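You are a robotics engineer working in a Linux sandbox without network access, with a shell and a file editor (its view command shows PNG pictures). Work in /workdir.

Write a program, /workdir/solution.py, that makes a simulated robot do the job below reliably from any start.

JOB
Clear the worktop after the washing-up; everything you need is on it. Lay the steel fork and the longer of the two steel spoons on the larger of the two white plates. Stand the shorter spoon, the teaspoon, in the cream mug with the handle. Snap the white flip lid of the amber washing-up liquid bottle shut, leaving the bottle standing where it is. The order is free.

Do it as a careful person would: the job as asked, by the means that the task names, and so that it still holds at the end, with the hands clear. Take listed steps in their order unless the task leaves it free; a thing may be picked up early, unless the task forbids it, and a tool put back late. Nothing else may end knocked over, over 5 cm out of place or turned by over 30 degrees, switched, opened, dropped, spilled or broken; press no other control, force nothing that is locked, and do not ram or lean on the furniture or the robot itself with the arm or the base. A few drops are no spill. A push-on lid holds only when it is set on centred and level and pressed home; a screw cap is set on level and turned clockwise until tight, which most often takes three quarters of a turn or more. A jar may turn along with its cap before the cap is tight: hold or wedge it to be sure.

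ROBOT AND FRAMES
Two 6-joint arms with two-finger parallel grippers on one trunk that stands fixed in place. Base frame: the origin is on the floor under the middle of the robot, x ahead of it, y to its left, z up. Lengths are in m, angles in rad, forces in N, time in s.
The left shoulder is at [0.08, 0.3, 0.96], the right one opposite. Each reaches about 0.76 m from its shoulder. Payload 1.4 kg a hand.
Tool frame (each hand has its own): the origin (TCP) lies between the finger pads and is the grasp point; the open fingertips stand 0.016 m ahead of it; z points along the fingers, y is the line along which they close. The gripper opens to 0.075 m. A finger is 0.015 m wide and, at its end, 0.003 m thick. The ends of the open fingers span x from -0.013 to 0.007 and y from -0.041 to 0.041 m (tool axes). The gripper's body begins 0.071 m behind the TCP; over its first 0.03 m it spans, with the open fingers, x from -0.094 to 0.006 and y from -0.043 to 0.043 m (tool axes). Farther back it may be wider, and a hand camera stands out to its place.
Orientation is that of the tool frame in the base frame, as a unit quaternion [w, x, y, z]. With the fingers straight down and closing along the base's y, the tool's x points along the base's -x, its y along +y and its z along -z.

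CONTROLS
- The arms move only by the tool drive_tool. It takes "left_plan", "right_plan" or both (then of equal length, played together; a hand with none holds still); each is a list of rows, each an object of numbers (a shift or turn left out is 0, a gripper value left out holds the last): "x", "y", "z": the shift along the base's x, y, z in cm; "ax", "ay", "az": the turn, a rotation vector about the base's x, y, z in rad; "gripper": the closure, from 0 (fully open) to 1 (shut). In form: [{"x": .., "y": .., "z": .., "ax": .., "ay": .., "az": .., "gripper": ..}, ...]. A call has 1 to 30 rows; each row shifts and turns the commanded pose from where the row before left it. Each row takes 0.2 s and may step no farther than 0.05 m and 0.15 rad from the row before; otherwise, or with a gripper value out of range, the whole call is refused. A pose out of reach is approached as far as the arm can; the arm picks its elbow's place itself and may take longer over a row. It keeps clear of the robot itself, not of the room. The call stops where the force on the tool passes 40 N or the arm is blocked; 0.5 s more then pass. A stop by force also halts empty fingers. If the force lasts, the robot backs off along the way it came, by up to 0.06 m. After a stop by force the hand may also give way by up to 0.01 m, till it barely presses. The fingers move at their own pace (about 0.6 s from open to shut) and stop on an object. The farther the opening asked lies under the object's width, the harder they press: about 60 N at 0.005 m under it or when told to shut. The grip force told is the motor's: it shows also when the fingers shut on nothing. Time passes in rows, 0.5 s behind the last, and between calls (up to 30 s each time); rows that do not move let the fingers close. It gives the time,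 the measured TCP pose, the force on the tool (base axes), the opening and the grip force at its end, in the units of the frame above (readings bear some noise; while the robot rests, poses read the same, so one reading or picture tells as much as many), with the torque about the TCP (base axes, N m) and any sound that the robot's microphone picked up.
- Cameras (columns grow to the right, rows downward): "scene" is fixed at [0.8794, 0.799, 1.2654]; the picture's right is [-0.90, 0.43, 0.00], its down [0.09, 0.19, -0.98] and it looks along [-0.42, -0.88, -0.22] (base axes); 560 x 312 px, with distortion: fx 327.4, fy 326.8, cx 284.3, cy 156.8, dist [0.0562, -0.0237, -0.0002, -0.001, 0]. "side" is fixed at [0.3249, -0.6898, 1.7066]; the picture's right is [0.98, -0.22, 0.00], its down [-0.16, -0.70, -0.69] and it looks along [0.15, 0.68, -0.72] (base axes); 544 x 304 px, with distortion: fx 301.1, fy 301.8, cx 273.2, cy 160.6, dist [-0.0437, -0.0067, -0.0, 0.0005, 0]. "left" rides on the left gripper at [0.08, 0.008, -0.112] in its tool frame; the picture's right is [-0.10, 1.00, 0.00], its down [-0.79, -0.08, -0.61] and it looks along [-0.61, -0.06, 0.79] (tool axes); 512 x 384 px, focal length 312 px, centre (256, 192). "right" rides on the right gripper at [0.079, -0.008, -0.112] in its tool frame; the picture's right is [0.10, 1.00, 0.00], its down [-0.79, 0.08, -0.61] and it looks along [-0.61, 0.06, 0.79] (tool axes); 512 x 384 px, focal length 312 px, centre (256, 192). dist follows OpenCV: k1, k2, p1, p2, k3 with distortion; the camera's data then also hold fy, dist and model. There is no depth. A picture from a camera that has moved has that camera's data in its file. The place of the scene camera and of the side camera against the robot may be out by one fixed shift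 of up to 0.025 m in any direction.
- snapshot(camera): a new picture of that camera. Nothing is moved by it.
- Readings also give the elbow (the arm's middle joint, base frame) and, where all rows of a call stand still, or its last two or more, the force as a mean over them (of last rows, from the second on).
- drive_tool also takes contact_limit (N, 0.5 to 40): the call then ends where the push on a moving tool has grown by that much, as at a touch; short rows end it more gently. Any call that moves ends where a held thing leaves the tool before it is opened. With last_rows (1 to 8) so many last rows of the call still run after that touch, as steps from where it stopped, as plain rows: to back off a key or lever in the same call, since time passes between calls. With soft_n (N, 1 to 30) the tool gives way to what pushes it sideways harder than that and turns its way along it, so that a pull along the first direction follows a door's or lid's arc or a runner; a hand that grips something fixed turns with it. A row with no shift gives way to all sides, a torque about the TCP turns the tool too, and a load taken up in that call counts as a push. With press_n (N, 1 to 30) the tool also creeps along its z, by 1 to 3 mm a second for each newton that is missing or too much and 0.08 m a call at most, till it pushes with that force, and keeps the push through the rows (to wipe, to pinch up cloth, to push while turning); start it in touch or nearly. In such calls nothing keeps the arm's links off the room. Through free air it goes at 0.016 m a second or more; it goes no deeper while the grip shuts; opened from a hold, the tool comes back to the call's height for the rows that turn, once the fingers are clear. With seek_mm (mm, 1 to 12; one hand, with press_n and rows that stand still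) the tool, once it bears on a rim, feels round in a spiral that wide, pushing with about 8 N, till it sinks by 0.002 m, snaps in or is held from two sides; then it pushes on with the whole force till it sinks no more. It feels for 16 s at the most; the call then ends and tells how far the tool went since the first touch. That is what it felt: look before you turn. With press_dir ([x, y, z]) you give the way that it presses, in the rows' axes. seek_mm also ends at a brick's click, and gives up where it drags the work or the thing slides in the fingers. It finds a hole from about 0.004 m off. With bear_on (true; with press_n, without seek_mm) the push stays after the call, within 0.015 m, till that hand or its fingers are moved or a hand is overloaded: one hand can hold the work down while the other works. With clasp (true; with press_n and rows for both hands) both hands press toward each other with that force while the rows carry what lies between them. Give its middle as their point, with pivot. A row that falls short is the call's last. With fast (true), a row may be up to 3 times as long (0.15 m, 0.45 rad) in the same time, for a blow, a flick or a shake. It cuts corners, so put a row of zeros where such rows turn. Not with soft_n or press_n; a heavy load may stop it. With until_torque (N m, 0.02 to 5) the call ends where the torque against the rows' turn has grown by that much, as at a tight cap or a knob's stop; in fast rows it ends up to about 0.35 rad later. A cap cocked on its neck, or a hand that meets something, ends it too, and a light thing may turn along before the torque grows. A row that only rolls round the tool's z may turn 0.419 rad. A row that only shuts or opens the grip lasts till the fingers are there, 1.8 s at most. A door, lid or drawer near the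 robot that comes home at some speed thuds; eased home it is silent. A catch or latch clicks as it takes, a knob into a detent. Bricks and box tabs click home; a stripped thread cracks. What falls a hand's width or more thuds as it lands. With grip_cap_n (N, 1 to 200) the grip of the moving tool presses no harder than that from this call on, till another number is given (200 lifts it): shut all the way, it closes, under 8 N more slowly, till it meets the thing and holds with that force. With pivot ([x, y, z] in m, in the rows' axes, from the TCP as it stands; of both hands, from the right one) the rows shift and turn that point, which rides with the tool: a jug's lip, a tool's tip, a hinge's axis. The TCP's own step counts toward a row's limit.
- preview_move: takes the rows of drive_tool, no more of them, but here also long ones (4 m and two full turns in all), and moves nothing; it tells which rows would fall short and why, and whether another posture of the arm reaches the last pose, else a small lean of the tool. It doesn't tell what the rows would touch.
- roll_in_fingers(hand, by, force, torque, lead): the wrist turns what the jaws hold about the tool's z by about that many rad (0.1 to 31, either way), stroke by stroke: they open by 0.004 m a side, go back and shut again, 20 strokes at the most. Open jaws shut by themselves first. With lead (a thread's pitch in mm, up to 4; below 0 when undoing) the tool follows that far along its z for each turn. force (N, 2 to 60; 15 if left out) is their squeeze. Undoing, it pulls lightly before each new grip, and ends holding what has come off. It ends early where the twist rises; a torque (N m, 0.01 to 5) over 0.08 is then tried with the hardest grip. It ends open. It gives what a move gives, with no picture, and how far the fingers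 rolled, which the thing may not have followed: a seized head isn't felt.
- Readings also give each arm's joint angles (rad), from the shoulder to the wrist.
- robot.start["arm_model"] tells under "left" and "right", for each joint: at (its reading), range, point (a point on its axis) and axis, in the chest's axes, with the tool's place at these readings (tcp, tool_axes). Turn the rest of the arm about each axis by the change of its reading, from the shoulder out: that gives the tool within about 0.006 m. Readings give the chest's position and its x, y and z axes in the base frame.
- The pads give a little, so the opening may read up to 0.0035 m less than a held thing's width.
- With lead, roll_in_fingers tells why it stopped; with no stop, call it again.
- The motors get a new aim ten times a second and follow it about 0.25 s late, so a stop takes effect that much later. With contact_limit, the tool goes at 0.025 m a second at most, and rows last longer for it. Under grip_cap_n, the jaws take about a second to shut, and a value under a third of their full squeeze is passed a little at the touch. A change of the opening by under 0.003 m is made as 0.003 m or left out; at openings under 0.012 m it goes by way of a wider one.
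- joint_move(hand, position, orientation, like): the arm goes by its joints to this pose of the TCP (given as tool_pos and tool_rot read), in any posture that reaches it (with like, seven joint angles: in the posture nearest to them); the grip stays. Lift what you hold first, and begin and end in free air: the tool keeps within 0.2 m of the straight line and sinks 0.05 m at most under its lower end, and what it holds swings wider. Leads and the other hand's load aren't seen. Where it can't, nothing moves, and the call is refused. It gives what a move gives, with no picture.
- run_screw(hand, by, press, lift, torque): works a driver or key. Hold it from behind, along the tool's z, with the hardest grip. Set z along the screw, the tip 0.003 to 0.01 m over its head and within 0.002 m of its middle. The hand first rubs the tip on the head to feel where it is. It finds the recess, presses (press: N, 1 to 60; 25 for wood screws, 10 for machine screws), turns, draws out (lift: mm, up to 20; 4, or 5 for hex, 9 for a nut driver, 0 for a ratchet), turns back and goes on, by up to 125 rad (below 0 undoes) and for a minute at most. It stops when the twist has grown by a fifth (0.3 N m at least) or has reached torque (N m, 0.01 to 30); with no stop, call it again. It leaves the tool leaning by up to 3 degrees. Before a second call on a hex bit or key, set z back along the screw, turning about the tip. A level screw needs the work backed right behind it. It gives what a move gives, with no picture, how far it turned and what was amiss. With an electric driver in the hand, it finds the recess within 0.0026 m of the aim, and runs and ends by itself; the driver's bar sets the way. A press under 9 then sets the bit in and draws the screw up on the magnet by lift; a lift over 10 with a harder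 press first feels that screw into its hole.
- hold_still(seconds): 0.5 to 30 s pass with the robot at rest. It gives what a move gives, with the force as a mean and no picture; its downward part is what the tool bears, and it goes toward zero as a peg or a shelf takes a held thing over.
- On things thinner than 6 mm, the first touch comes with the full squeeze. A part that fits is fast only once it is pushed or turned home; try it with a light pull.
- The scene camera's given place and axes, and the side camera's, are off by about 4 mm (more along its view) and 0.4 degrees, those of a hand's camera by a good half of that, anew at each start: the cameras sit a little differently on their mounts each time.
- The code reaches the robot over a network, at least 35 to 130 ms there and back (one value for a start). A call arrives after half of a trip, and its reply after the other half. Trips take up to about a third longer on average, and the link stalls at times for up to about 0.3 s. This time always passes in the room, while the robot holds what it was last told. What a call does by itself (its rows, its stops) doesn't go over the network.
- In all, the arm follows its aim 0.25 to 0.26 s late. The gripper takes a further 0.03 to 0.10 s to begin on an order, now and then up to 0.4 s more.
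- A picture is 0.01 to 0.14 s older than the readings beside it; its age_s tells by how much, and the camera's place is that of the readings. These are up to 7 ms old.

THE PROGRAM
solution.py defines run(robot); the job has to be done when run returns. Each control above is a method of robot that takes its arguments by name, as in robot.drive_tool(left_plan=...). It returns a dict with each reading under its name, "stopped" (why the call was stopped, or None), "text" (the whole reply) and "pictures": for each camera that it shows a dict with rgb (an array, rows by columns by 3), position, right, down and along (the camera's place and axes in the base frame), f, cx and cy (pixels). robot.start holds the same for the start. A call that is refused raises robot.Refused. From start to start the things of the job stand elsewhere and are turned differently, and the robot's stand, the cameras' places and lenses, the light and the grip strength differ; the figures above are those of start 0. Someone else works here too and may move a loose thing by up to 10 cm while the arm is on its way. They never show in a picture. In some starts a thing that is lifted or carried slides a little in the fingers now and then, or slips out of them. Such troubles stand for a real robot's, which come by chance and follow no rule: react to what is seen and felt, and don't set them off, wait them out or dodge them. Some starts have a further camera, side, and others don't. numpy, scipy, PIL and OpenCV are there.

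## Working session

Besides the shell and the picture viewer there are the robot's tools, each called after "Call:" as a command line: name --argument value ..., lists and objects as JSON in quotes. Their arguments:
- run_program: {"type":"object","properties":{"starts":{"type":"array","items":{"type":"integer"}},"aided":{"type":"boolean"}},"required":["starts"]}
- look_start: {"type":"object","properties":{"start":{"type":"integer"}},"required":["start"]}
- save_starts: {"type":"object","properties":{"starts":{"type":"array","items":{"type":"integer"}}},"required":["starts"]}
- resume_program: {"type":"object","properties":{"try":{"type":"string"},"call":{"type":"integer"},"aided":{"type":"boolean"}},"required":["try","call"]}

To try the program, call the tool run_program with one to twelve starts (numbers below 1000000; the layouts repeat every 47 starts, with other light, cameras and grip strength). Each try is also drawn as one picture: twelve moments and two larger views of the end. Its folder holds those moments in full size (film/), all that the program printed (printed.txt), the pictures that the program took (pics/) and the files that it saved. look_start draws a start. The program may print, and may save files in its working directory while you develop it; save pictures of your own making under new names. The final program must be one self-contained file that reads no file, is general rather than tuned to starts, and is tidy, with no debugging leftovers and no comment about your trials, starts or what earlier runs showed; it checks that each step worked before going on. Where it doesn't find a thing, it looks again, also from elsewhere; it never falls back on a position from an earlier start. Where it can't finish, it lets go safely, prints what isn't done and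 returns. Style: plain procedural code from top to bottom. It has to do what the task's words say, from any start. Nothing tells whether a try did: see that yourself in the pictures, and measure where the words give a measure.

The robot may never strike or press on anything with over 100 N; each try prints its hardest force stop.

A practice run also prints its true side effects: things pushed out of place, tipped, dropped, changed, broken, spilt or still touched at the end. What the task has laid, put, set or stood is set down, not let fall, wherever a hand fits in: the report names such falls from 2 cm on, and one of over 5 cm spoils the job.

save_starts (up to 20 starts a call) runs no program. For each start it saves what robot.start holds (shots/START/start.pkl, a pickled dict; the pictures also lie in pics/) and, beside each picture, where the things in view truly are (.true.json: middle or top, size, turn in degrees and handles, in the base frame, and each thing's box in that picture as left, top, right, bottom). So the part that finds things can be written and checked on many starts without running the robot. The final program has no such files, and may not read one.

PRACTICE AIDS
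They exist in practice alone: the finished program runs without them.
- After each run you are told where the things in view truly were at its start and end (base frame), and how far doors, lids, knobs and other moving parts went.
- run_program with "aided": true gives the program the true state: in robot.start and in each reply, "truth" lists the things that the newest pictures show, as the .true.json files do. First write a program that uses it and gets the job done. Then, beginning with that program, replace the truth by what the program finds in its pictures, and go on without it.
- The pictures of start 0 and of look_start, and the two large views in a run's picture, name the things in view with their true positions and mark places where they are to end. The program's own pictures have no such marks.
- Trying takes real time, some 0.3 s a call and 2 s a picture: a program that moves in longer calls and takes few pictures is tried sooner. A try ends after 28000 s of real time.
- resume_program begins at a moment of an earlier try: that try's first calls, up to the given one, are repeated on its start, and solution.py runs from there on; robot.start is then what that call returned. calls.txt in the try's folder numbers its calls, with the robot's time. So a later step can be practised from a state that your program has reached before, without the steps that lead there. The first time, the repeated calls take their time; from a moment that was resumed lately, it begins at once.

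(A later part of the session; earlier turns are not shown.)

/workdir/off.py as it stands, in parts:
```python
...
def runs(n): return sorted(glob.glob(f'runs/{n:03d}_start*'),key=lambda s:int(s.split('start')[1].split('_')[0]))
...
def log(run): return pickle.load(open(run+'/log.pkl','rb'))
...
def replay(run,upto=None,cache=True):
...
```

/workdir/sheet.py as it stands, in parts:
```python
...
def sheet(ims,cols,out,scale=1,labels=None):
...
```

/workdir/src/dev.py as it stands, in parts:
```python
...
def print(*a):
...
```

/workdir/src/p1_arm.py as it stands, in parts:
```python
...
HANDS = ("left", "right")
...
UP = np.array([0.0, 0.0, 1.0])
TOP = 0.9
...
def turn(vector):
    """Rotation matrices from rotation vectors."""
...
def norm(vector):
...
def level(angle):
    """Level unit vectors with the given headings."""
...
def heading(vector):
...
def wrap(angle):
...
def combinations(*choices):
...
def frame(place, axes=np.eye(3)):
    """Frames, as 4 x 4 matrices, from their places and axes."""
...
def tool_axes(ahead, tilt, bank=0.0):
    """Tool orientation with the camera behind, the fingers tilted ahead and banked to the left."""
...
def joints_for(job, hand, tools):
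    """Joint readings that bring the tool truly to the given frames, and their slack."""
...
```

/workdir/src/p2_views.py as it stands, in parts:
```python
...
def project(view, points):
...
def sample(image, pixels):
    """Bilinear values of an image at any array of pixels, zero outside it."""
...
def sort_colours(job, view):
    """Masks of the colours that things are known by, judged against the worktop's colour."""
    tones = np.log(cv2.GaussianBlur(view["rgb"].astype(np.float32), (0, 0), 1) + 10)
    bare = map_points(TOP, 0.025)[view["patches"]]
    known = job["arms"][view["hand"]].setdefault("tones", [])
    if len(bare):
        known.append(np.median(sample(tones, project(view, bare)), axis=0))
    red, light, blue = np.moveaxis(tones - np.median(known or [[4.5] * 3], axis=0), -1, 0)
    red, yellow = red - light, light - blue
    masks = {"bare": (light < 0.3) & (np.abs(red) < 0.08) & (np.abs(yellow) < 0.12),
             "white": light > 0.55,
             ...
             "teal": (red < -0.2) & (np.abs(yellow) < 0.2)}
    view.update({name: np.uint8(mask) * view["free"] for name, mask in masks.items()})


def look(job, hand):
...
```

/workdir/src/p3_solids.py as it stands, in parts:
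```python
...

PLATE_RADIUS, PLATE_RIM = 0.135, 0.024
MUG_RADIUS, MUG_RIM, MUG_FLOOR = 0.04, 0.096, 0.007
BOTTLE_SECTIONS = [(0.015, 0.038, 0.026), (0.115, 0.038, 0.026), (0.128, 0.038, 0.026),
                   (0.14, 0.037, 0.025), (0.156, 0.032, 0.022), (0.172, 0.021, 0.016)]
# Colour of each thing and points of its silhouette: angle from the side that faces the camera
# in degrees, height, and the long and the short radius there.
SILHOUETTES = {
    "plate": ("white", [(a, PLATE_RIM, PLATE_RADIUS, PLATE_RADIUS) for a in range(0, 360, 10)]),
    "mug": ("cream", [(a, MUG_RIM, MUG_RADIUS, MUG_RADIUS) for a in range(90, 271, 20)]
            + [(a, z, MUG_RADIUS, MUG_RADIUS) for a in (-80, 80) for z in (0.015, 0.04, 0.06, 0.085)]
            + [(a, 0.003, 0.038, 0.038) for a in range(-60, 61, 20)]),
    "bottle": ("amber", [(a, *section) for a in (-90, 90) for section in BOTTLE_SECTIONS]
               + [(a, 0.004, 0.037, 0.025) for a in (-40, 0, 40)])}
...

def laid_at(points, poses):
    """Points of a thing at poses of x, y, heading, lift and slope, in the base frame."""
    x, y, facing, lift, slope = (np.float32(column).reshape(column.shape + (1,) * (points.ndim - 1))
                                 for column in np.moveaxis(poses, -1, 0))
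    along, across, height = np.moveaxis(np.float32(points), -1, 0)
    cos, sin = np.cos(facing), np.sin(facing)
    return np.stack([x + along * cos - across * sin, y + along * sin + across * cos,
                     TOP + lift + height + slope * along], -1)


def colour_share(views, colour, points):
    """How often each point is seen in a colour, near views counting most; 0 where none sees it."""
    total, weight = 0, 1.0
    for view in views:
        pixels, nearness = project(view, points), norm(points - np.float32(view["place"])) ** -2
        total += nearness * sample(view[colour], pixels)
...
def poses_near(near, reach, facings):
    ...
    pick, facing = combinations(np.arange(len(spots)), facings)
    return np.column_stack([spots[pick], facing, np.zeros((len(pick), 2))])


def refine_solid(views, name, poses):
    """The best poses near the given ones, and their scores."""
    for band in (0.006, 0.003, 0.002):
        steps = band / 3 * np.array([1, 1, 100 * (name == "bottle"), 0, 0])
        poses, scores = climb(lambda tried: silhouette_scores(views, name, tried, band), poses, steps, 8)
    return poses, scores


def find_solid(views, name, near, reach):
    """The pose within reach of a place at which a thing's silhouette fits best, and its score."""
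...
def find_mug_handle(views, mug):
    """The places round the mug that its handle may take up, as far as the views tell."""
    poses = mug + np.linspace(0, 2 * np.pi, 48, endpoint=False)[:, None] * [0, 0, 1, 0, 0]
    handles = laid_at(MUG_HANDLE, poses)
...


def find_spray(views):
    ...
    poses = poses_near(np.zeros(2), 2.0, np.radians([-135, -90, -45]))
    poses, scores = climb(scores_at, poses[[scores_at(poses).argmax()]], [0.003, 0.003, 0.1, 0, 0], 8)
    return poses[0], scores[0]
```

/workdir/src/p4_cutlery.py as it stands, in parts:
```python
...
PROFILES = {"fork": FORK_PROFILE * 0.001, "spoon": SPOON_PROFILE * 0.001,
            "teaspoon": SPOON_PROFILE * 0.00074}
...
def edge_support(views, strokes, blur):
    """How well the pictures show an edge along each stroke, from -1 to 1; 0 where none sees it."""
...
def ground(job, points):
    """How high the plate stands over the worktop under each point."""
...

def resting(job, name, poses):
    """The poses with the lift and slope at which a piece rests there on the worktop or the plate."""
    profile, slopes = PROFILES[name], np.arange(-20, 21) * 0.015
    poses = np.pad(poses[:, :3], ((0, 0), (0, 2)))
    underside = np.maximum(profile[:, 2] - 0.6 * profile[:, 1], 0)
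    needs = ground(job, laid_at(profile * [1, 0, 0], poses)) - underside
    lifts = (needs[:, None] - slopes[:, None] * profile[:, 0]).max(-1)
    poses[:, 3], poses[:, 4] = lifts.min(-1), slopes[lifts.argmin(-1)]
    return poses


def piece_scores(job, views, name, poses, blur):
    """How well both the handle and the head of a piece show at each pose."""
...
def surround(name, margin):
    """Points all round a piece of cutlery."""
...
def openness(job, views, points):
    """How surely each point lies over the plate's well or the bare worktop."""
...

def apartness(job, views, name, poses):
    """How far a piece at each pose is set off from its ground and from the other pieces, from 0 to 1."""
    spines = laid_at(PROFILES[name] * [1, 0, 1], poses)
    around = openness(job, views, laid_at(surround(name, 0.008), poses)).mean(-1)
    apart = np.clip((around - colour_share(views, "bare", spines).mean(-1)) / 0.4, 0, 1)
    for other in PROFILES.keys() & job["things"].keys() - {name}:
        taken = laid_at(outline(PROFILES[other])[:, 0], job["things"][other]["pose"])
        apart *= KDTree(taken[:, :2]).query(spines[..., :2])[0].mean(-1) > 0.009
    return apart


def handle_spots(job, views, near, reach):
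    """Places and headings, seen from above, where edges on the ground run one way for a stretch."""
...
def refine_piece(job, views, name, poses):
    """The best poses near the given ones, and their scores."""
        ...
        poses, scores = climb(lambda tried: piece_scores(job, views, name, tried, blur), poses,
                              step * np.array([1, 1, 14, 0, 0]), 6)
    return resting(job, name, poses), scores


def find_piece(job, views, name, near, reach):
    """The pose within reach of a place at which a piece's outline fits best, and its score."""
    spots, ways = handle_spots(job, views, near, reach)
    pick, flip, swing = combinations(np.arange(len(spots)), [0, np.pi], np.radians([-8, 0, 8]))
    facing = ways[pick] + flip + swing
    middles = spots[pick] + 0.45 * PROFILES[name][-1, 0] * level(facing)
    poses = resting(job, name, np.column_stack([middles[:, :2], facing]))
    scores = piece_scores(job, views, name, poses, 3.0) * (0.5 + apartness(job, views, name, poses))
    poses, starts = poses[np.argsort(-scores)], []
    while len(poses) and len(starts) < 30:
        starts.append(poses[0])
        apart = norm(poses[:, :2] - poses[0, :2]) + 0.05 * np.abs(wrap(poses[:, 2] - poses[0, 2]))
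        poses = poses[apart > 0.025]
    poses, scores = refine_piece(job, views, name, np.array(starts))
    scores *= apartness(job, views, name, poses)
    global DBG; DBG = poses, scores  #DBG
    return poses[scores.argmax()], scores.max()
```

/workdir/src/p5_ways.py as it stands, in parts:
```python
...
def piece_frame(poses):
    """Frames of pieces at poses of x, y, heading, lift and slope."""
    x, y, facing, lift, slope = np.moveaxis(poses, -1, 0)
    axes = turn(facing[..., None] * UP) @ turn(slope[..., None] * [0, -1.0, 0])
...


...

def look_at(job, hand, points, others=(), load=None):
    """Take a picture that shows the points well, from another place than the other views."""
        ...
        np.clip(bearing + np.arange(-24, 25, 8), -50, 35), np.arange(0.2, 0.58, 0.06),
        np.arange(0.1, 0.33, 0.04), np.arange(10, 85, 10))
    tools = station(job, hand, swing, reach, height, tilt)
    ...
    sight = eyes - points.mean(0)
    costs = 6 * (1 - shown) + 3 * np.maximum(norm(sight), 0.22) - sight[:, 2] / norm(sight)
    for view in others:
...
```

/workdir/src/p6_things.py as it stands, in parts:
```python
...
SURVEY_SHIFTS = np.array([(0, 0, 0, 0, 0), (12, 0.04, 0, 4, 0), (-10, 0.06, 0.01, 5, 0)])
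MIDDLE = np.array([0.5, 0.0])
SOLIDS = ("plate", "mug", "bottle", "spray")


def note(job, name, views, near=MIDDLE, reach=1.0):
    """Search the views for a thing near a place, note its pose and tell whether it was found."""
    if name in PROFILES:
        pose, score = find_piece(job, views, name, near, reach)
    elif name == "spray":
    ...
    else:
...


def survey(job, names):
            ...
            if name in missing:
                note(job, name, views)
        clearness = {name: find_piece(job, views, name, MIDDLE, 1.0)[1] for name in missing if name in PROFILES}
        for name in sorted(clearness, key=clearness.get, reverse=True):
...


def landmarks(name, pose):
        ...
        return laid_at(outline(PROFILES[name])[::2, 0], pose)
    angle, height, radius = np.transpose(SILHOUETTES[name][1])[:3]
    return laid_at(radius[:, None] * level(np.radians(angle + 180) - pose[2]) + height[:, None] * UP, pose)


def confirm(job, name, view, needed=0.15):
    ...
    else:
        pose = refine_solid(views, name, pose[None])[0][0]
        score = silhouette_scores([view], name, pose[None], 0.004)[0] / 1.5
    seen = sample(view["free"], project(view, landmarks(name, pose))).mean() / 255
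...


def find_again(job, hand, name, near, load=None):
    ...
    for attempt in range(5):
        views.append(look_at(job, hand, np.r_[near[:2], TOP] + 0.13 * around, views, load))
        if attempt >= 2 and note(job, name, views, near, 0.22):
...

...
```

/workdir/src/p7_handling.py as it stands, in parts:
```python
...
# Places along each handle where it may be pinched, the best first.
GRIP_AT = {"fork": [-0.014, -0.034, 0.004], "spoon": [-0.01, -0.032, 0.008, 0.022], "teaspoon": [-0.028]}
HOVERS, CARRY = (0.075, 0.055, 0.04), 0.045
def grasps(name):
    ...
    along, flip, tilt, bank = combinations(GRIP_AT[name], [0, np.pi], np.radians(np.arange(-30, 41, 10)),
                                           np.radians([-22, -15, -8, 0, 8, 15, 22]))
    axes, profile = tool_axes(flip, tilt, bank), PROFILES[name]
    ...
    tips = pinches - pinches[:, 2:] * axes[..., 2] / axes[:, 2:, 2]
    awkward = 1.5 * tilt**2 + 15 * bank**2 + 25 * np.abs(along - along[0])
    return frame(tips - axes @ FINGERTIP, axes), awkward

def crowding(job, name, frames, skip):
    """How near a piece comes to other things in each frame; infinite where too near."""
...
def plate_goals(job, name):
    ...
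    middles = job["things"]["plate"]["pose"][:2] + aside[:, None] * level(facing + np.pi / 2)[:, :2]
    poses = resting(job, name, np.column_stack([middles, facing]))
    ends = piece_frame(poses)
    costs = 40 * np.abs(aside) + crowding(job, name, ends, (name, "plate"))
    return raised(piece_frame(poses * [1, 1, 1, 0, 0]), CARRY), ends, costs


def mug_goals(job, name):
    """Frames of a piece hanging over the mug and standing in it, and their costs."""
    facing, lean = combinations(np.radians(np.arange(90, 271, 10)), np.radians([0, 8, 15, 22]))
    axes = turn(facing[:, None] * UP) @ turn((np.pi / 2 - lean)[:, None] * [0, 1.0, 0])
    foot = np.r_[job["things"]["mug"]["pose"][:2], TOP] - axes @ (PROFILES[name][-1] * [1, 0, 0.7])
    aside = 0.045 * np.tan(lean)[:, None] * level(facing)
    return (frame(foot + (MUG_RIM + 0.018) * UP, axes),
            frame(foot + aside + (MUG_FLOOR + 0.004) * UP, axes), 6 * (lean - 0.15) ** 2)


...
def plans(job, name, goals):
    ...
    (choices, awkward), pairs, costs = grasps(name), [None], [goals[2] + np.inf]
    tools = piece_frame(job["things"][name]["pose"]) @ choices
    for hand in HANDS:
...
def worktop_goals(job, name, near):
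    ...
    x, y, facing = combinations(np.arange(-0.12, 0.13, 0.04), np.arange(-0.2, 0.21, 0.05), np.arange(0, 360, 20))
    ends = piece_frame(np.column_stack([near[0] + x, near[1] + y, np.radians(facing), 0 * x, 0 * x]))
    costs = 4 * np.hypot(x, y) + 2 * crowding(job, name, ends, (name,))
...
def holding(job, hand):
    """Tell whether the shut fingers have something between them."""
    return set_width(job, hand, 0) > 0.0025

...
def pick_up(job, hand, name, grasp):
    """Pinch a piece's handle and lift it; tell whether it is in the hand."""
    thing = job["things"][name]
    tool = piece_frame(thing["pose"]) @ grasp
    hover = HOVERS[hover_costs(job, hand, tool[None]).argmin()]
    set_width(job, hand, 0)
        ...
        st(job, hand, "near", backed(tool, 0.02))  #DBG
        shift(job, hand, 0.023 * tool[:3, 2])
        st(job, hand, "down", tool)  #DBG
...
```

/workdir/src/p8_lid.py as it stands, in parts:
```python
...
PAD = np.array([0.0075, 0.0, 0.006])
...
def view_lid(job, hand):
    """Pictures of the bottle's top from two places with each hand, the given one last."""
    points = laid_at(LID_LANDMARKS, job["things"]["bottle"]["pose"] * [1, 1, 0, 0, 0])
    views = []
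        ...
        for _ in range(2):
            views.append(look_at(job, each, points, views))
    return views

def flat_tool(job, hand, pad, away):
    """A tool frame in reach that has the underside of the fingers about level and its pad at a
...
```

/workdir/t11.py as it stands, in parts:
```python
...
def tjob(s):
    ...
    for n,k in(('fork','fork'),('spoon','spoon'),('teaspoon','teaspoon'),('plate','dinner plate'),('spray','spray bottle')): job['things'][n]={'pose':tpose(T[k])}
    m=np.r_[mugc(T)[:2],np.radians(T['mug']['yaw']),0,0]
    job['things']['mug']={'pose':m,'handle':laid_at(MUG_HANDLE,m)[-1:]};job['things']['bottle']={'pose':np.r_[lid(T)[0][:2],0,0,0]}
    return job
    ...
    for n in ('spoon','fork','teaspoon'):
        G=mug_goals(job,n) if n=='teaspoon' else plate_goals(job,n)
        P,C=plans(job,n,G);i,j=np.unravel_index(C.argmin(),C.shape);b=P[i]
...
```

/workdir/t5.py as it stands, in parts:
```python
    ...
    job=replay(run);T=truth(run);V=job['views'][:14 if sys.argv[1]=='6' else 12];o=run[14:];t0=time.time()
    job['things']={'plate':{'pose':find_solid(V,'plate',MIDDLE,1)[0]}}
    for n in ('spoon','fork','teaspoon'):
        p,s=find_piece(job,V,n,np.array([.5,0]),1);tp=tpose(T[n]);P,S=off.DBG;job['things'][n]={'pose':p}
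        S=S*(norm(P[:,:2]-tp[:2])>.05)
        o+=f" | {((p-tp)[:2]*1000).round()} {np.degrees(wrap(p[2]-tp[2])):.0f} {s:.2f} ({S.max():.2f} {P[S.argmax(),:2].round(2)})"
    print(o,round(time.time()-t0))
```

```bash
cd /workdir && cut -c1-150 runs/009_start2/dbg.txt | tail -n +121 | grep -v "hover\|confirm mug" | head -60; echo; cut -c1-150 runs/009_start4/dbg.txt | grep -v "confirm bottle\|hover\|truth lid\|inhand" | tail -n +8 | head -120
```

```text
  confirm teaspoon v81 [-2  0  0] seen 0.64 score 0.61
  confirm teaspoon v82 [0 0 0] seen 0.75 score 0.54
  near c306 tipz 21 err [0 0 2] [-0.1  0.2 -0. ] F [-3. -2. -0.] w 0.0261 0.1
  down c307 tipz 3 err [2 0 3] [ 0.1 -0.2  0. ] F [-0.  0.  2.] w 0.0261 0.0
  MISSED c310 tipz 43 err [ 0  0 43] [-0.2  0.5 -0. ] F [-3. -1. -2.] w 0.0016 49.7
note teaspoon [ 0.433 -0.241  3.842  0.     0.   ] 0.45 v83+3 truth [0.437, -0.234, 0.908] -130.0 176
== teaspoon right B t10 b0 s-28 mug
  confirm teaspoon v87 [  2   6 105] seen 0.72 score 0.44
  confirm teaspoon v88 [ -2   0 -10] seen 0.75 score 0.34
  near c329 tipz 20 err [1 0 0] [-0.2 -0.2  0.2] F [-1. -0.  0.] w 0.0261 0.1
  down c330 tipz -1 err [ 1  0 -1] [-0.1 -0.4  0.6] F [1. 0. 4.] w 0.0261 0.1
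  lifted c333 tipz 46 err [0 1 1] [-0.1  0.2  0.2] F [-5. -1. -2.] w 0.007 50.3
    inhand [-3 -3  9] 178 0.0
  over c338 tipz 206 err [-2  0  3] [ 0.1 -0.3  0.1] F [-2.  2. -2.] w 0.007 49.4
    inhand [-2 -5 10] 110 68.0
  low c343 tipz 106 err [-1 -1  0] [ 0.1  0.3 -0.1] F [1. 0. 2.] w 0.007 49.4
    inhand [-2 -6 10] 110 68.0
  over c352 tipz 203 err [ 0  1 -1] [ 0.1 -0.1  0.1] F [ 2. -1. -1.] w 0.007 50.1
    inhand [ 1 -1 13] 110 68.0
  low c357 tipz 105 err [ 0  1 -1] [ 0.2  0.3 -0.3] F [-0.  1.  2.] w 0.007 50.2
    inhand [ 0 -4 12] 110 68.0
  end c360 tipz 99 err [-1  0 -1] [ 0.2  0.3 -0.3] F [ 3. -2.  2.] w 0.007 50.0
in mug 0.29 354.0 97
   truth teaspoon [0.507, -0.472, 0.967] 170.0 123 [0.905, 1.03]
note teaspoon [ 0.487 -0.522  2.158  0.     0.   ] 0.09 v97+3 truth [0.507, -0.472, 0.967] 170.0 123
note teaspoon [ 0.497 -0.522  2.303  0.     0.   ] 0.14 v97+4 truth [0.507, -0.472, 0.967] 170.0 123
note teaspoon [ 0.488 -0.523  2.163  0.     0.   ] 0.16 v97+5 truth [0.507, -0.472, 0.967] 170.0 123
note teaspoon [ 0.556  0.016  0.494  0.013 -0.06 ] 0.34 v102+12 truth [0.507, -0.472, 0.967] 170.0 123
note teaspoon [ 0.554  0.018  0.685  0.014 -0.03 ] 0.23 v102+24 truth [0.507, -0.472, 0.967] 170.0 123
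note teaspoon [ 0.556  0.018  0.622  0.014 -0.075] 0.21 v102+36 truth [0.507, -0.472, 0.967] 170.0 123
Not done: the lid is shut
Done: the fork is on the plate
Done: the spoon is on the plate
Not done: the teaspoon is in the mug

lid [24. 70.] 0.52 16
cap shift [ 0.002 -0.004  0.009] 0.11 away 1.0
lid [24. 70.] 0.52 21
cap shift [ 0.002 -0.005 -0.005] 0.12 away 1.0
lid [24. 70.] 0.55 26
cap shift [ 0.002 -0.005 -0.005] 0.13 away 1.0
lid [24. 70.] 0.53 31
cap shift [ 0.002 -0.005 -0.005] 0.12 away 1.0
lid [24. 70.] 0.54 36
== fork left B t20 b-8 s-14 plate
  confirm fork v36 [ 4 -2 -1] seen 0.71 score 0.63
  confirm fork v37 [  0   0 -10] seen 0.79 score 0.66
  near c122 tipz 18 err [ 0 -1 -1] [0.1 0.1 0.2] F [-9. -0. -2.] w 0.0264 0.0
  down c123 tipz 3 err [-1 -3  3] [-0.  -0.2 -0.4] F [ 7. -2.  6.] w 0.0264 0.4
  lifted c126 tipz 49 err [7 0 4] [-0.  -2.2 -0.2] F [-8.  1. -4.] w 0.0066 50.2
  over c131 tipz 46 err [-1  0  1] [ 0.2  0.3 -0.1] F [ 8. -4.  0.] w 0.0069 49.9
  confirm plate v38 [1 0 0] seen 0.31 score 0.59
  low c138 tipz 22 err [-1  1  0] [ 0.2 -0.1  0.1] F [ 6. -2. -0.] w 0.0069 50.2
  confirm plate v39 [0 0 0] seen 0.28 score 0.65
  end c141 tipz 18 err [-1  1  2] [ 0.2 -0.1  0.1] F [ 7. -3.  1.] w 0.0069 49.8
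note fork [ 0.54   0.097  3.632  0.015 -0.06 ] 0.47 v40+3 truth [0.543, 0.093, 0.923] -150.0 5
== spoon left H t-10 b15 s-7 plate
  confirm spoon v43 [  4  -1 -31] seen 0.86 score 0.7
  confirm spoon v44 [0 0 0] seen 0.52 score 0.79
  near c158 tipz 20 err [ 0 -1  1] [ 0.1 -0.4  0.1] F [-6.  0. -2.] w 0.0261 0.1
  down c159 tipz 6 err [2 0 6] [ 0.2 -0.9  0.1] F [-1. -2.  3.] w 0.0264 0.4
  MISSED c160 tipz 6 err [2 0 6] [ 0.3 -1.   0. ] F [-3. -1.  2.] w 0.0018 50.2
note spoon [0.623 0.134 0.678 0.011 0.045] 0.41 v45+3 truth [0.541, 0.331, 0.909] -109.0 14
== spoon left H t40 b-15 s27 plate
  confirm spoon v48 [  1  -2 -31] seen 0.79 score 0.16
note spoon [ 0.64   0.025  4.019  0.022 -0.03 ] 0.41 v49+3 truth [0.541, 0.331, 0.909] -109.0 14
== teaspoon right B t20 b15 s-26 None
  confirm teaspoon v52 [ 2  0 21] seen 0.68 score 0.68
  confirm teaspoon v53 [-1 -1  0] seen 0.79 score 0.69
  near c190 tipz 18 err [0 0 0] [-0.3 -0.1  0.1] F [-8. -2. -2.] w 0.0261 0.1
  down c191 tipz 3 err [-1  0  3] [-0.1  0.1  0.2] F [-7. -1.  0.] w 0.0261 0.1
  MISSED c192 tipz 3 err [4 2 3] [ 0.3 -1.  -0.1] F [-7. -2.  0.] w 0.0015 50.1
note teaspoon [ 0.582 -0.148  2.768  0.     0.   ] 0.5 v54+3 truth [0.583, -0.148, 0.907] 155.0 13
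== teaspoon right B t30 b8 s-24 None
  confirm teaspoon v57 [  4   0 -53] seen 0.82 score 0.48
  confirm teaspoon v58 [  0   0 -10] seen 0.86 score 0.42
  near c209 tipz 16 err [ 1  1 -1] [-0.1  0.2 -0.1] F [-2. -1.  0.] w 0.0264 0.1
  down c210 tipz 2 err [-1  2  2] [-0.1  0.2 -0.2] F [-13.  -2.  -1.] w 0.0264 0.2
  lifted c213 tipz 50 err [0 0 5] [-0.  -0.2  0. ] F [-8. -3. -3.] w 0.0063 50.0
  over c218 tipz 47 err [-1  1  2] [ 0.2 -0.4 -0.1] F [ 1.  0. -0.] w 0.0063 50.0
  low c224 tipz 5 err [ 1  0 -1] [ 0.2 -0.   0. ] F [-2. -1. -0.] w 0.0063 50.1
  end c226 tipz 3 err [2 1 3] [ 0.3 -0.3 -0.1] F [6. 2. 4.] w 0.0063 49.6
note teaspoon [ 0.463 -0.199  1.793  0.     0.   ] 0.51 v59+3 truth [0.463, -0.198, 0.907] 100.0 13
== teaspoon right B t-10 b8 s-32 mug
  confirm mug v62 [ 3 -1  0] seen 1.0 score 0.53
  confirm teaspoon v63 [0 1 0] seen 0.54 score 0.61
  confirm teaspoon v64 [0 0 0] seen 0.69 score 0.63
  near c246 tipz 19 err [ 0 -1 -1] [ 0.  -0.   0.2] F [-3. -1.  1.] w 0.0255 0.1
  down c247 tipz 0 err [0 0 0] [ 0.1 -0.1  0.1] F [ 0. -0.  4.] w 0.0255 0.0
  lifted c250 tipz 38 err [-1 -1 -7] [ 0.   1.3 -0.1] F [-1. -0. -3.] w 0.0066 49.6
  over c254 tipz 209 err [1 1 0] [-0.3 -0.2  0.3] F [-0. -1.  1.] w 0.0066 50.1
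  confirm mug v65 [0 1 0] seen 0.0 score 0.0
  low c259 tipz 113 err [ 0 -1  1] [ 0.   0.1 -0.2] F [-4.  0.  1.] w 0.0066 50.3
  confirm mug v66 [2 2 0] seen 0.56 score 0.23
  end c262 tipz 106 err [ 0 -1  0] [ 0.   0.2 -0.2] F [ 5. -1.  2.] w 0.0066 50.1
in mug 0.45 354.0 70
   truth teaspoon [0.619, -0.325, 0.969] 172.0 64 [0.902, 1.036]
note teaspoon [ 0.65  -0.568 -1.841  0.     0.   ] 0.08 v70+3 truth [0.619, -0.325, 0.969] 172.0 64
note teaspoon [ 0.603 -0.372  2.341  0.     0.   ] 0.11 v70+4 truth [0.619, -0.325, 0.969] 172.0 64
note teaspoon [ 0.595 -0.371  2.417  0.     0.   ] 0.06 v70+5 truth [0.619, -0.325, 0.969] 172.0 64
note teaspoon [0.545 0.32  4.368 0.    0.   ] 0.7 v75+12 truth [0.619, -0.325, 0.969] 172.0 64
Not done: the lid is shut
Done: the fork is on the plate
Not done: the spoon is on the plate
Not done: the teaspoon is in the mug
```

```bash
cd /workdir
cat > view.py <<'EOF'
from off import *
# view.py cols scale run:k,k,k run:k,k
ims=[];labs=[]
for a in sys.argv[3:]:
    r,ks=a.split(':');V=replay(glob.glob('runs/'+r.replace('_','_start'))[0])['views']
    for k in ks.split(','): ims.append(V[int(k)]['rgb'][::-1,::-1,::-1]);labs.append(r+' '+k)
sheet(ims,int(sys.argv[1]),'v/a.png',float(sys.argv[2]),labs)
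EOF
python view.py 4 .7 009_2:16,39,43,44,94,95 009_4:16,45,46,47,66,67 && cat > t19.py <<'EOF'
from off import *
for r in runs(9)+runs(7):
    W=[(o[h+'_width'],o[h+'_grasp_force']) for n,k,o in log(r) if 'left_width' in o for h in HANDS if o[h+'_width']<.003]
    W=np.array(W);u,c=np.unique(W[:,0],return_counts=True);print(r,dict(zip(u.tolist(),c.tolist())))
EOF
python t19.py
```

```text
runs/009_start2 {0.0: 459, 0.0016: 4}
runs/009_start4 {0.0: 303, 0.0015: 1, 0.0018: 1}
runs/007_start0 {0.0: 108}
runs/007_start1 {0.0: 106}
runs/007_start31 {0.0: 97}
```

View /workdir/v/a.png

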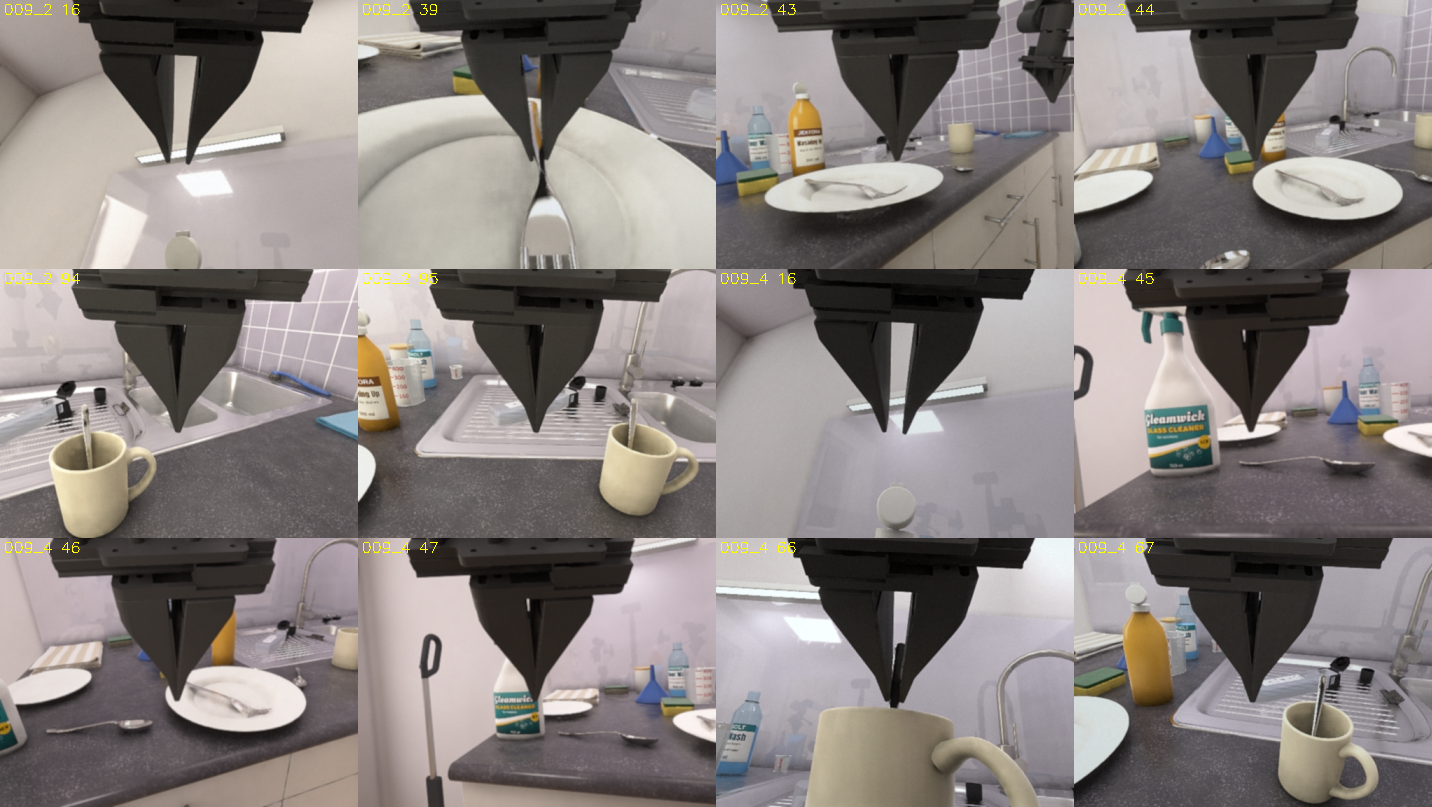

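```bash
cd /workdir && cat > ed.py <<'EOF'
def ed(p,*pairs):
    p='/workdir/src/'+p;import glob;p=glob.glob(p+'*')[0];s=open(p).read()
    for a,b in zip(pairs[::2],pairs[1::2]):
        assert s.count(a)==1,(p,a,s.count(a));s=s.replace(a,b)
    open(p,'w').write(s)
def fn(p,name,text):
    import glob,re;p=glob.glob('/workdir/src/'+p+'*')[0];s=open(p).read()
    i=s.index('def '+name+'(');m=re.search(r'\n\n\n\S',s[i:]);j=i+m.start()+1 if m else len(s)
    open(p,'w').write(s[:i]+text.strip('\n')+'\n'+s[j:] if text else s[:i]+s[j+2:])
EOF
python - <<'EOF'
from ed import *
ed('p2','''    view.update({name: np.uint8(mask) * view["free"] for name, mask in masks.items()})
''','''    view.update({name: np.uint8(mask) * view["free"] for name, mask in masks.items()})
    view.update(lighter=np.int16(255 * light / 0.35), yellower=np.int16(255 * yellow / 0.12))
''','''"""Masks of the colours that things are known by, judged against the worktop's colour."""''',
'''"""Masks of the colours that things are known by, judged against the worktop's colour, and
    tints in which a step of 255 sets a thing off from its background."""''')
fn('p3','laid_at','''
def laid_at(points, poses):
    """Points of a thing at poses of x, y, heading, lift, slope and roll, in the base frame."""
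    x, y, facing, lift, slope, roll = (np.float32(column).reshape(column.shape + (1,) * (points.ndim - 1))
                                       for column in np.moveaxis(poses, -1, 0))
    along, across, height = np.moveaxis(np.float32(points - ROLL_AXIS * UP), -1, 0)
    across, height = across * np.cos(roll) - height * np.sin(roll), across * np.sin(roll) + height * np.cos(roll)
    cos, sin = np.cos(facing), np.sin(facing)
    return np.stack([x + along * cos - across * sin, y + along * sin + across * cos,
                     TOP + ROLL_AXIS + lift + height + slope * along], -1)


def flat_poses(places, facings):
    return np.column_stack([places[:, :2], facings, np.zeros((len(places), 3))])
''')
fn('p3','silhouette_scores','''
def silhouette_scores(views, name, poses, band, by_tint=False):
    """How much of a thing's silhouette has its colour or tint inside and not outside, at each pose."""
    colour = SILHOUETTES[name][1 if by_tint else 0]
    angle, height, long, short = np.transpose(SILHOUETTES[name][2])
    middles, total, weight = laid_at(height[:, None] * UP, poses), 0, 1.0
    for view in views:
        sight = view["place"] - middles[:, :1]
        out = heading(sight) + np.radians(angle)
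        radius = np.hypot(long * np.cos(out - poses[:, 2:3]), short * np.sin(out - poses[:, 2:3]))
        inner, outer = (project(view, middles + (radius + step)[..., None] * level(out))
                        for step in (-band, band))
        seen = (sample(view["free"], inner) & sample(view["free"], outer) == 255) / norm(sight) ** 2
        total += seen * np.clip(sample(view[colour], inner) / 255 - sample(view[colour], outer) / 255, -1, 1)
        weight += seen
    return (total / weight).mean(-1)
''')
ed('p3','"plate": ("white", ','"plate": ("white", "lighter", ','"mug": ("cream", ','"mug": ("cream", "yellower", ','"bottle": ("amber", ','"bottle": ("amber", "yellower", ',
'# Colour of each thing and','# Colour and tint of each thing and',
'return np.column_stack([spots[pick], facing, np.zeros((len(pick), 2))])','return flat_poses(spots[pick], facing)',
'def refine_solid(views, name, poses):','def refine_solid(views, name, poses, by_tint=False):',
'"bottle"), 0, 0])','"bottle"), 0, 0, 0])','name, tried, band)','name, tried, band, by_tint)',
'[0, 0, 1, 0, 0]','[0, 0, 1, 0, 0, 0]','[0.003, 0.003, 0.1, 0, 0]','[0.003, 0.003, 0.1, 0, 0, 0]',
'PLATE_RADIUS, PLATE_RIM = 0.135, 0.024\n','ROLL_AXIS = 0.009\nPLATE_RADIUS, PLATE_RIM = 0.135, 0.024\n')
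fn('p4','resting','''
def resting(job, name, poses):
    """The poses with the lift and slope at which a piece rests there on the worktop or the plate."""
    profile, slopes, poses = PROFILES[name], np.float32(np.arange(-20, 21) * 0.015), poses * [1, 1, 1, 0, 0, 1]
    underside = np.maximum(profile[:, 2] - 0.6 * profile[:, 1], 0)
    hull = laid_at(np.stack([profile, profile * [1, -1, 1], profile * [1, 0, 0] + underside[:, None] * UP]), poses)
    needs = np.float32(ground(job, hull) + TOP - hull[..., 2]).max(1)
    lifts = (needs[:, None] - slopes[:, None] * np.float32(profile[:, 0])).max(-1)
    poses[:, 3], poses[:, 4] = lifts.min(-1), slopes[lifts.argmin(-1)]
    return poses
''')
fn('p4','apartness','''
def apartness(job, views, name, poses):
    """How far a piece at each pose is set off from its ground and from the other pieces, from 0 to 1."""
    spines = laid_at(PROFILES[name] * [1, 0, 1], poses)
    around = openness(job, views, laid_at(surround(name, 0.008), poses)).mean(-1)
    apart = np.clip((around - colour_share(views, "bare", spines).mean(-1)) / 0.4, 0, 1)
    lines = np.linspace(spines[:, 0, :2], spines[:, -1, :2], 20, axis=1)
    for other in PROFILES.keys() & job["things"].keys() - {name}:
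        taken = np.linspace(*laid_at(PROFILES[other][[0, -1]] * [1, 0, 1], job["things"][other]["pose"]), 60)
        apart *= (KDTree(taken[:, :2]).query(lines)[0] < 0.009).mean(-1) < 0.35
    return apart
''')
fn('p4','find_piece','''
def find_piece(job, views, name, near, reach):
    """The pose within reach of a place at which a piece's outline fits best, and its score.
    A piece is a little likelier at the very place, and face up."""
    spots, ways = handle_spots(job, views, near, reach)
    pick, flip, swing, roll = combinations(np.arange(len(spots)), [0, np.pi], np.radians([-8, 0, 8]), [0, np.pi])
    facing = ways[pick] + flip + swing
    poses = flat_poses(spots[pick] + 0.45 * PROFILES[name][-1, 0] * level(facing), facing)
    poses[:, 5] = roll
    scores = piece_scores(job, views, name, poses, 3.0)
    best = np.argsort(-scores)[:4000]
    poses, starts = resting(job, name, poses[best]), []
    poses = poses[np.argsort(-scores[best] * (0.5 + apartness(job, views, name, poses)))]
    while len(poses) and len(starts) < 36:
        starts.append(poses[0])
        turned = np.abs(wrap(poses - poses[0]))[:, [2, 5]].sum(-1)
        poses = poses[norm(poses[:, :2] - poses[0, :2]) + 0.05 * turned > 0.025]
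    poses, scores = refine_piece(job, views, name, np.array(starts))
    scores *= apartness(job, views, name, poses)
    scores += 0.1 * np.exp(-(norm(poses[:, :2] - near[:2]) / 0.05) ** 2) + 0.03 * (np.cos(poses[:, 5]) - 1)
    global DBG; DBG = poses, scores  #DBG
    return poses[scores.argmax()], scores.max()
''')
ed('p4','[1, 1, 14, 0, 0]','[1, 1, 14, 0, 0, 40]')
ed('p5','''    """Frames of pieces at poses of x, y, heading, lift and slope."""
    x, y, facing, lift, slope = np.moveaxis(poses, -1, 0)''','''    """Frames of pieces at poses without roll."""
    x, y, facing, lift, slope = np.moveaxis(poses[..., :5], -1, 0)''',
'def look_at(job, hand, points, others=(), load=None):','def look_at(job, hand, points, others=(), load=None, from_above=5):',
'- sight[:, 2] / norm(sight)','- from_above * sight[:, 2] / norm(sight)',
'np.arange(0.1, 0.33, 0.04), np.arange(10, 85, 10))','np.arange(0.1, 0.33, 0.035), np.arange(0, 85, 8))')
ed('p6','MIDDLE = np.array([0.5, 0.0])\n','ANYWHERE = np.zeros(2), 2.0\n','near=MIDDLE, reach=1.0','near, reach',
'''                note(job, name, views)
''','''                note(job, name, views, *ANYWHERE)
''','MIDDLE, 1.0','*ANYWHERE','''            note(job, name, views)
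        if''','''            note(job, name, views, *ANYWHERE)
        if''','SILHOUETTES[name][1])','SILHOUETTES[name][2])','refine_solid(views, name, pose[None])','refine_solid(views, name, pose[None], True)','pose[None], 0.004)','pose[None], 0.004, True)',
'+ 0.13 * around','+ (0.09 + 0.02 * attempt) * around')
ed('p7','np.column_stack([middles, facing])','flat_poses(middles, facing)','poses * [1, 1, 1, 0, 0]','flat_poses(middles, facing)',
'piece_frame(np.column_stack([near[0] + x, near[1] + y, np.radians(facing), 0 * x, 0 * x]))','piece_frame(flat_poses(near[:2] + np.column_stack([x, y]), np.radians(facing)))',
'piece_frame(job["things"][name]["pose"]) @ choices','lying(job, name) @ choices',
'''    thing = job["things"][name]
    tool = piece_frame(thing["pose"]) @ grasp
''','''    tool = lying(job, name) @ grasp
''','piece_frame(thing["pose"]) @ grasp','lying(job, name) @ grasp',
'def crowding(','''def lying(job, name):
    """The frame that a piece would have face up where it lies."""
    return piece_frame(resting(job, name, job["things"][name]["pose"][None] * [1, 1, 1, 0, 0, 0])[0])


def crowding(''','> 0.0025','> 0.0006','0.023 * tool','0.026 * tool','"teaspoon": [-0.028]','"teaspoon": [-0.014, -0.021, -0.028]',
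'15 * bank**2 + 25 * np.abs(along - along[0])','30 * bank**2 + 25 * np.abs(along - along[0]) + (0.005 / pinches[:, 2]) ** 2',
'np.radians([-22, -15, -8, 0, 8, 15, 22])','np.radians([-22, -15, -9, -4, 0, 4, 9, 15, 22])')
fn('p7','mug_goals','''
def mug_goals(job, name):
    """Frames of a piece hanging over the mug and standing in it, and their costs."""
    facing, lean, gap = combinations(np.radians(np.arange(90, 271, 10)), np.radians([0, 8, 15, 22]), [0.003, 0.009])
    axes = turn(facing[:, None] * UP) @ turn((np.pi / 2 - lean)[:, None] * [0, 1.0, 0])
    foot = np.r_[job["things"]["mug"]["pose"][:2], TOP] - axes @ (PROFILES[name][-1] * [1, 0, 0.7])
    inside = 0.045 * np.tan(lean)[:, None] * level(facing) + (MUG_FLOOR + gap[:, None]) * UP
    return frame(foot + (MUG_RIM + 0.018) * UP, axes), frame(foot + inside, axes), 6 * (lean - 0.15) ** 2 + 60 * gap
''')
fn('p8','flat_tool','''
def flat_tool(job, hand, pad, pitch):
    """A tool frame that has the pad under the fingers at a place and the fingers pitched down from
    level, as far as that is in reach; a pitch is kept the more, the greater it is."""
    out = heading(pad - job["arms"][hand]["points"][0])
    less, short = combinations(np.radians(np.arange(0, 20)), np.arange(0, 0.021, 0.002))
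    axes = tool_axes(out, np.pi / 2 - pitch + less)
    tools = frame(pad - short[:, None] * level(out) - axes @ PAD, axes)
    beyond = np.maximum(0.06 - joints_for(job, hand, tools)[1], 0)
    return tools[np.argmin((0.7 + 12 * pitch) * less + 20 * short + 50 * beyond)]
''')
s=open('src/p8_lid.py').read().replace(', away)',', pitch)');open('src/p8_lid.py','w').write(s)
ed('p8','''    ready = flat_tool(job, hand, cap - 0.08 * out + 0.05 * UP, pitch)
''','''    pitch = 0.04 + 0.08 * away
    ready = flat_tool(job, hand, cap - 0.09 * out + 0.045 * UP, 0.35)
''','look_at(job, each, points, views)','look_at(job, each, points, views, from_above=1)','[1, 1, 0, 0, 0]','[1, 1, 0, 0, 0, 0]')
EOF
sed -i 's/np.radians(t\[.yaw.\]),0,0\]/np.radians(t["yaw"]),0,0,0]/; s/MIDDLE,1/*ANYWHERE/; s/np.array(\[.5,0\]),1/*ANYWHERE/' t5.py
sed -i "s/\['yaw'\]),0,0\]/['yaw']),0,0,0]/; s/\[:2\],0,0,0\]/[:2],0,0,0,0]/" t11.py
sed -i 's/{s:.2f} (/r{np.degrees(p[5]):.0f} {s:.2f} (/' t5.py
rm runs/*/job*.pkl; (python t5.py 6 > /tmp/a.txt 2>&1 &) ; python t11.py 0 1 3 4 5 6 9 16 19 21 22 27; sleep 200; cat /tmp/a.txt
```

```text
0 | l B t20 b-4 3.7 | l B t10 b-9 4.6 | r H t30 b0 5.1 1
1 | l H t20 b4 3.0 | l B t-0 b-9 3.5 | r B t-10 b0 3.3 1
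3 | r H t30 b-9 3.7 | l H t0 b22 8.5 | r B t10 b-4 5.1 1
4 | l B t30 b-9 4.6 | l B t10 b-15 7.1 | none 1
5 | l H t30 b4 3.3 | l B t30 b-15 5.1 | r B t10 b-9 5.6 1
6 | l B t20 b-9 3.6 | l H t30 b-4 3.1 | r H t30 b4 5.1 1
9 | l B t20 b0 3.4 | l B t10 b-4 3.7 | r B t10 b-9 5.5 1
16 | l H t20 b0 2.6 | l B t30 b-9 4.3 | r B t10 b-9 5.8 1
19 | l H t-10 b15 8.0 | r H t40 b0 3.6 | r B t-10 b0 3.4 1
21 | l B t30 b4 3.3 | l B t30 b-15 6.4 | r B t-0 b0 4.8 1
22 | l H t-10 b9 4.6 | l B t-0 b-9 5.1 | r B t-20 b0 3.9 1
27 | l H t-10 b9 8.1 | l H t20 b0 2.6 | r B t-10 b0 3.5 1
0 | [-0. -3.] 2 r0 0.74 (0.36 [0.49 0.45]) | [-4. -2.] -1 r0 0.63 (0.09 [0.48 0.44]) | [3. 1.] 0 r-3 0.73 (0.06 [ 0.61 -0.16]) 15
2 | [101. -35.] 1 r-16 0.61 (0.61 [0.44 0.26]) | [-142.  -34.] 178 r26 0.45 (0.45 [0.3  0.22]) | [0. 1.] 0 r-2 0.75 (0.24 [0.34 0.32]) 15
3 | [2. 1.] -1 r-3 0.68 (0.58 [0.56 0.13]) | [ 1. -2.] -0 r3 0.77 (0.36 [ 0.61 -0.68]) | [ 1. -0.] -0 r-2 0.72 (0.11 [0.88 0.13]) 16
6 | [-2.  2.] 1 r-2 0.66 (0.37 [ 0.39 -0.33]) | [-5.  1.] 0 r0 0.62 (0.38 [ 0.41 -0.34]) | [1. 0.] 0 r-3 0.79 (0.09 [ 0.6  -0.65]) 15
10 | [ 3. -0.] -1 r-5 0.75 (0.56 [ 0.54 -0.13]) | [ 0. -3.] -0 r2 0.83 (0.34 [ 0.54 -0.11]) | [2. 1.] -2 r-7 0.77 (0.29 [ 0.6  -0.04]) 16
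16 | [ 2. -1.] -1 r-3 0.73 (0.46 [0.47 0.46]) | [-2. -2.] 0 r3 0.64 (0.11 [0.91 0.34]) | [ 2. -0.] 2 r0 0.73 (0.16 [ 0.61 -0.74]) 15
19 | [ 2. -2.] 1 r2 0.74 (0.50 [0.41 0.15]) | [1. 1.] 1 r0 0.86 (0.40 [ 0.41 -0.48]) | [ 5. -1.] 1 r-2 0.78 (0.25 [0.48 0.19]) 15
23 | [-1. -3.] 2 r2 0.59 (0.20 [0.68 0.16]) | [-9. -5.] -1 r-2 0.44 (0.31 [0.39 0.62]) | [100. 236.] 117 r189 0.10 (0.10 [0.71 0.18]) 15
25 | [-0. -1.] 1 r2 0.68 (0.47 [ 0.45 -0.04]) | [-1. -1.] -0 r-2 0.83 (0.44 [0.88 0.5 ]) | [2. 0.] -1 r-5 0.70 (0.24 [0.85 0.49]) 15
27 | [ 0. -6.] 1 r-2 0.59 (0.47 [ 0.4  -0.29]) | [ 1. -1.] -1 r-0 0.76 (0.18 [ 0.4  -0.29]) | [ 0. -0.] -1 r-5 0.80 (0.06 [ 0.6  -0.62]) 15
31 | [-0. -3.] 0 r-2 0.70 (0.42 [0.55 0.22]) | [-5. -1.] -0 r-2 0.68 (0.32 [0.9  0.29]) | [1. 0.] 0 r-0 0.75 (0.12 [ 0.56 -0.66]) 16
35 | [-1. -1.] 1 r0 0.75 (0.35 [0.35 0.48]) | [-1. -0.] 0 r2 0.81 (0.45 [0.89 0.5 ]) | [1. 1.] 1 r0 0.72 (0.31 [0.87 0.49]) 16
```

```bash
cd /workdir && python - <<'EOF'
from ed import *
ed('p4','''    scores = piece_scores(job, views, name, poses, 3.0)
    best = np.argsort(-scores)[:4000]
    poses, starts = resting(job, name, poses[best]), []
    poses = poses[np.argsort(-scores[best] * (0.5 + apartness(job, views, name, poses)))]
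''','''    scores = piece_scores(job, views, name, poses, 3.0) * (0.5 + apartness(job, views, name, poses))
    poses, starts = poses[np.argsort(-scores)], []
''')
EOF
cat > t20.py <<'EOF'
from off import *
def inmug(views,pose,blur=1.5,lo=-.02):
    lean, skew, out = combinations(np.radians(np.arange(0, 360, 2)), np.radians([-40, -20, 0, 20, 40]),[-0.012, 0, 0.012, 0.024])
    rests = np.r_[pose[:2], TOP + MUG_RIM] + 0.034 * level(lean)
    ways = rests - np.r_[pose[:2], TOP + MUG_FLOOR] + out[:, None] * level(lean + skew)
    ways /= norm(ways)[:, None]
    spines = rests[:, None] + np.linspace(lo, 0.028, 9)[:, None] * ways[:, None]
    sides = spines[:, None] + 0.004 * level(lean[:, None] + [-np.pi / 2, np.pi / 2])[:, :, None]
    strokes = np.stack([sides[:, :, :-1], sides[:, :, 1:]], -2)
    scores = edge_support(views, strokes, blur).mean((1, 2));k=scores.argmax()
    return scores[k],strokes[k]
ims=[]
for r,ks in(('runs/009_start2',(94,95,96)),('runs/009_start4',(67,68,69)),('runs/009_start2',(63,68,6,7)),('runs/009_start4',(62,60,7))):
    V=replay(r)['views'];vs=[V[k] for k in ks];pose,s=find_solid(vs,'mug',*ANYWHERE)
    sc,st_=inmug(vs,pose);print(r,ks,pose,s,[round(inmug(vs,pose,b)[0],2) for b in(.6,1,1.5,3)])
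    if len(ks)==3:
      for v in vs:
        im=cv2.resize(v['rgb'][:,:,::-1],None,fx=2,fy=2);u=project(v,st_)*2+.5
        for a in u.reshape(-1,2): cv2.circle(im,tuple(a.round().astype(int).tolist()),0,(0,0,255),1)
        c=u.mean((0,1,2));ims.append(cv2.getRectSubPix(im,(200,240),tuple(c.tolist()))[::-1,::-1])
sheet(ims,6,'v/a.png',1)
EOF
python t20.py
```

```text
runs/009_start2 (94, 95, 96) [ 0.489 -0.474  0.     0.     0.     0.   ] 0.4822621007822437 [np.float64(0.36), np.float64(0.34), np.float64(0.3), np.float64(0.2)]
runs/009_start4 (67, 68, 69) [ 0.6   -0.323  0.     0.     0.     0.   ] 0.5179346536965518 [np.float64(0.51), np.float64(0.47), np.float64(0.44), np.float64(0.38)]
runs/009_start2 (63, 68, 6, 7) [ 0.488 -0.473  0.     0.     0.     0.   ] 0.5472783704282034 [np.float64(0.14), np.float64(0.12), np.float64(0.1), np.float64(0.07)]
runs/009_start4 (62, 60, 7) [ 0.6   -0.321  0.     0.     0.     0.   ] 0.49917943724827407 [np.float64(0.23), np.float64(0.22), np.float64(0.2), np.float64(0.17)]
```

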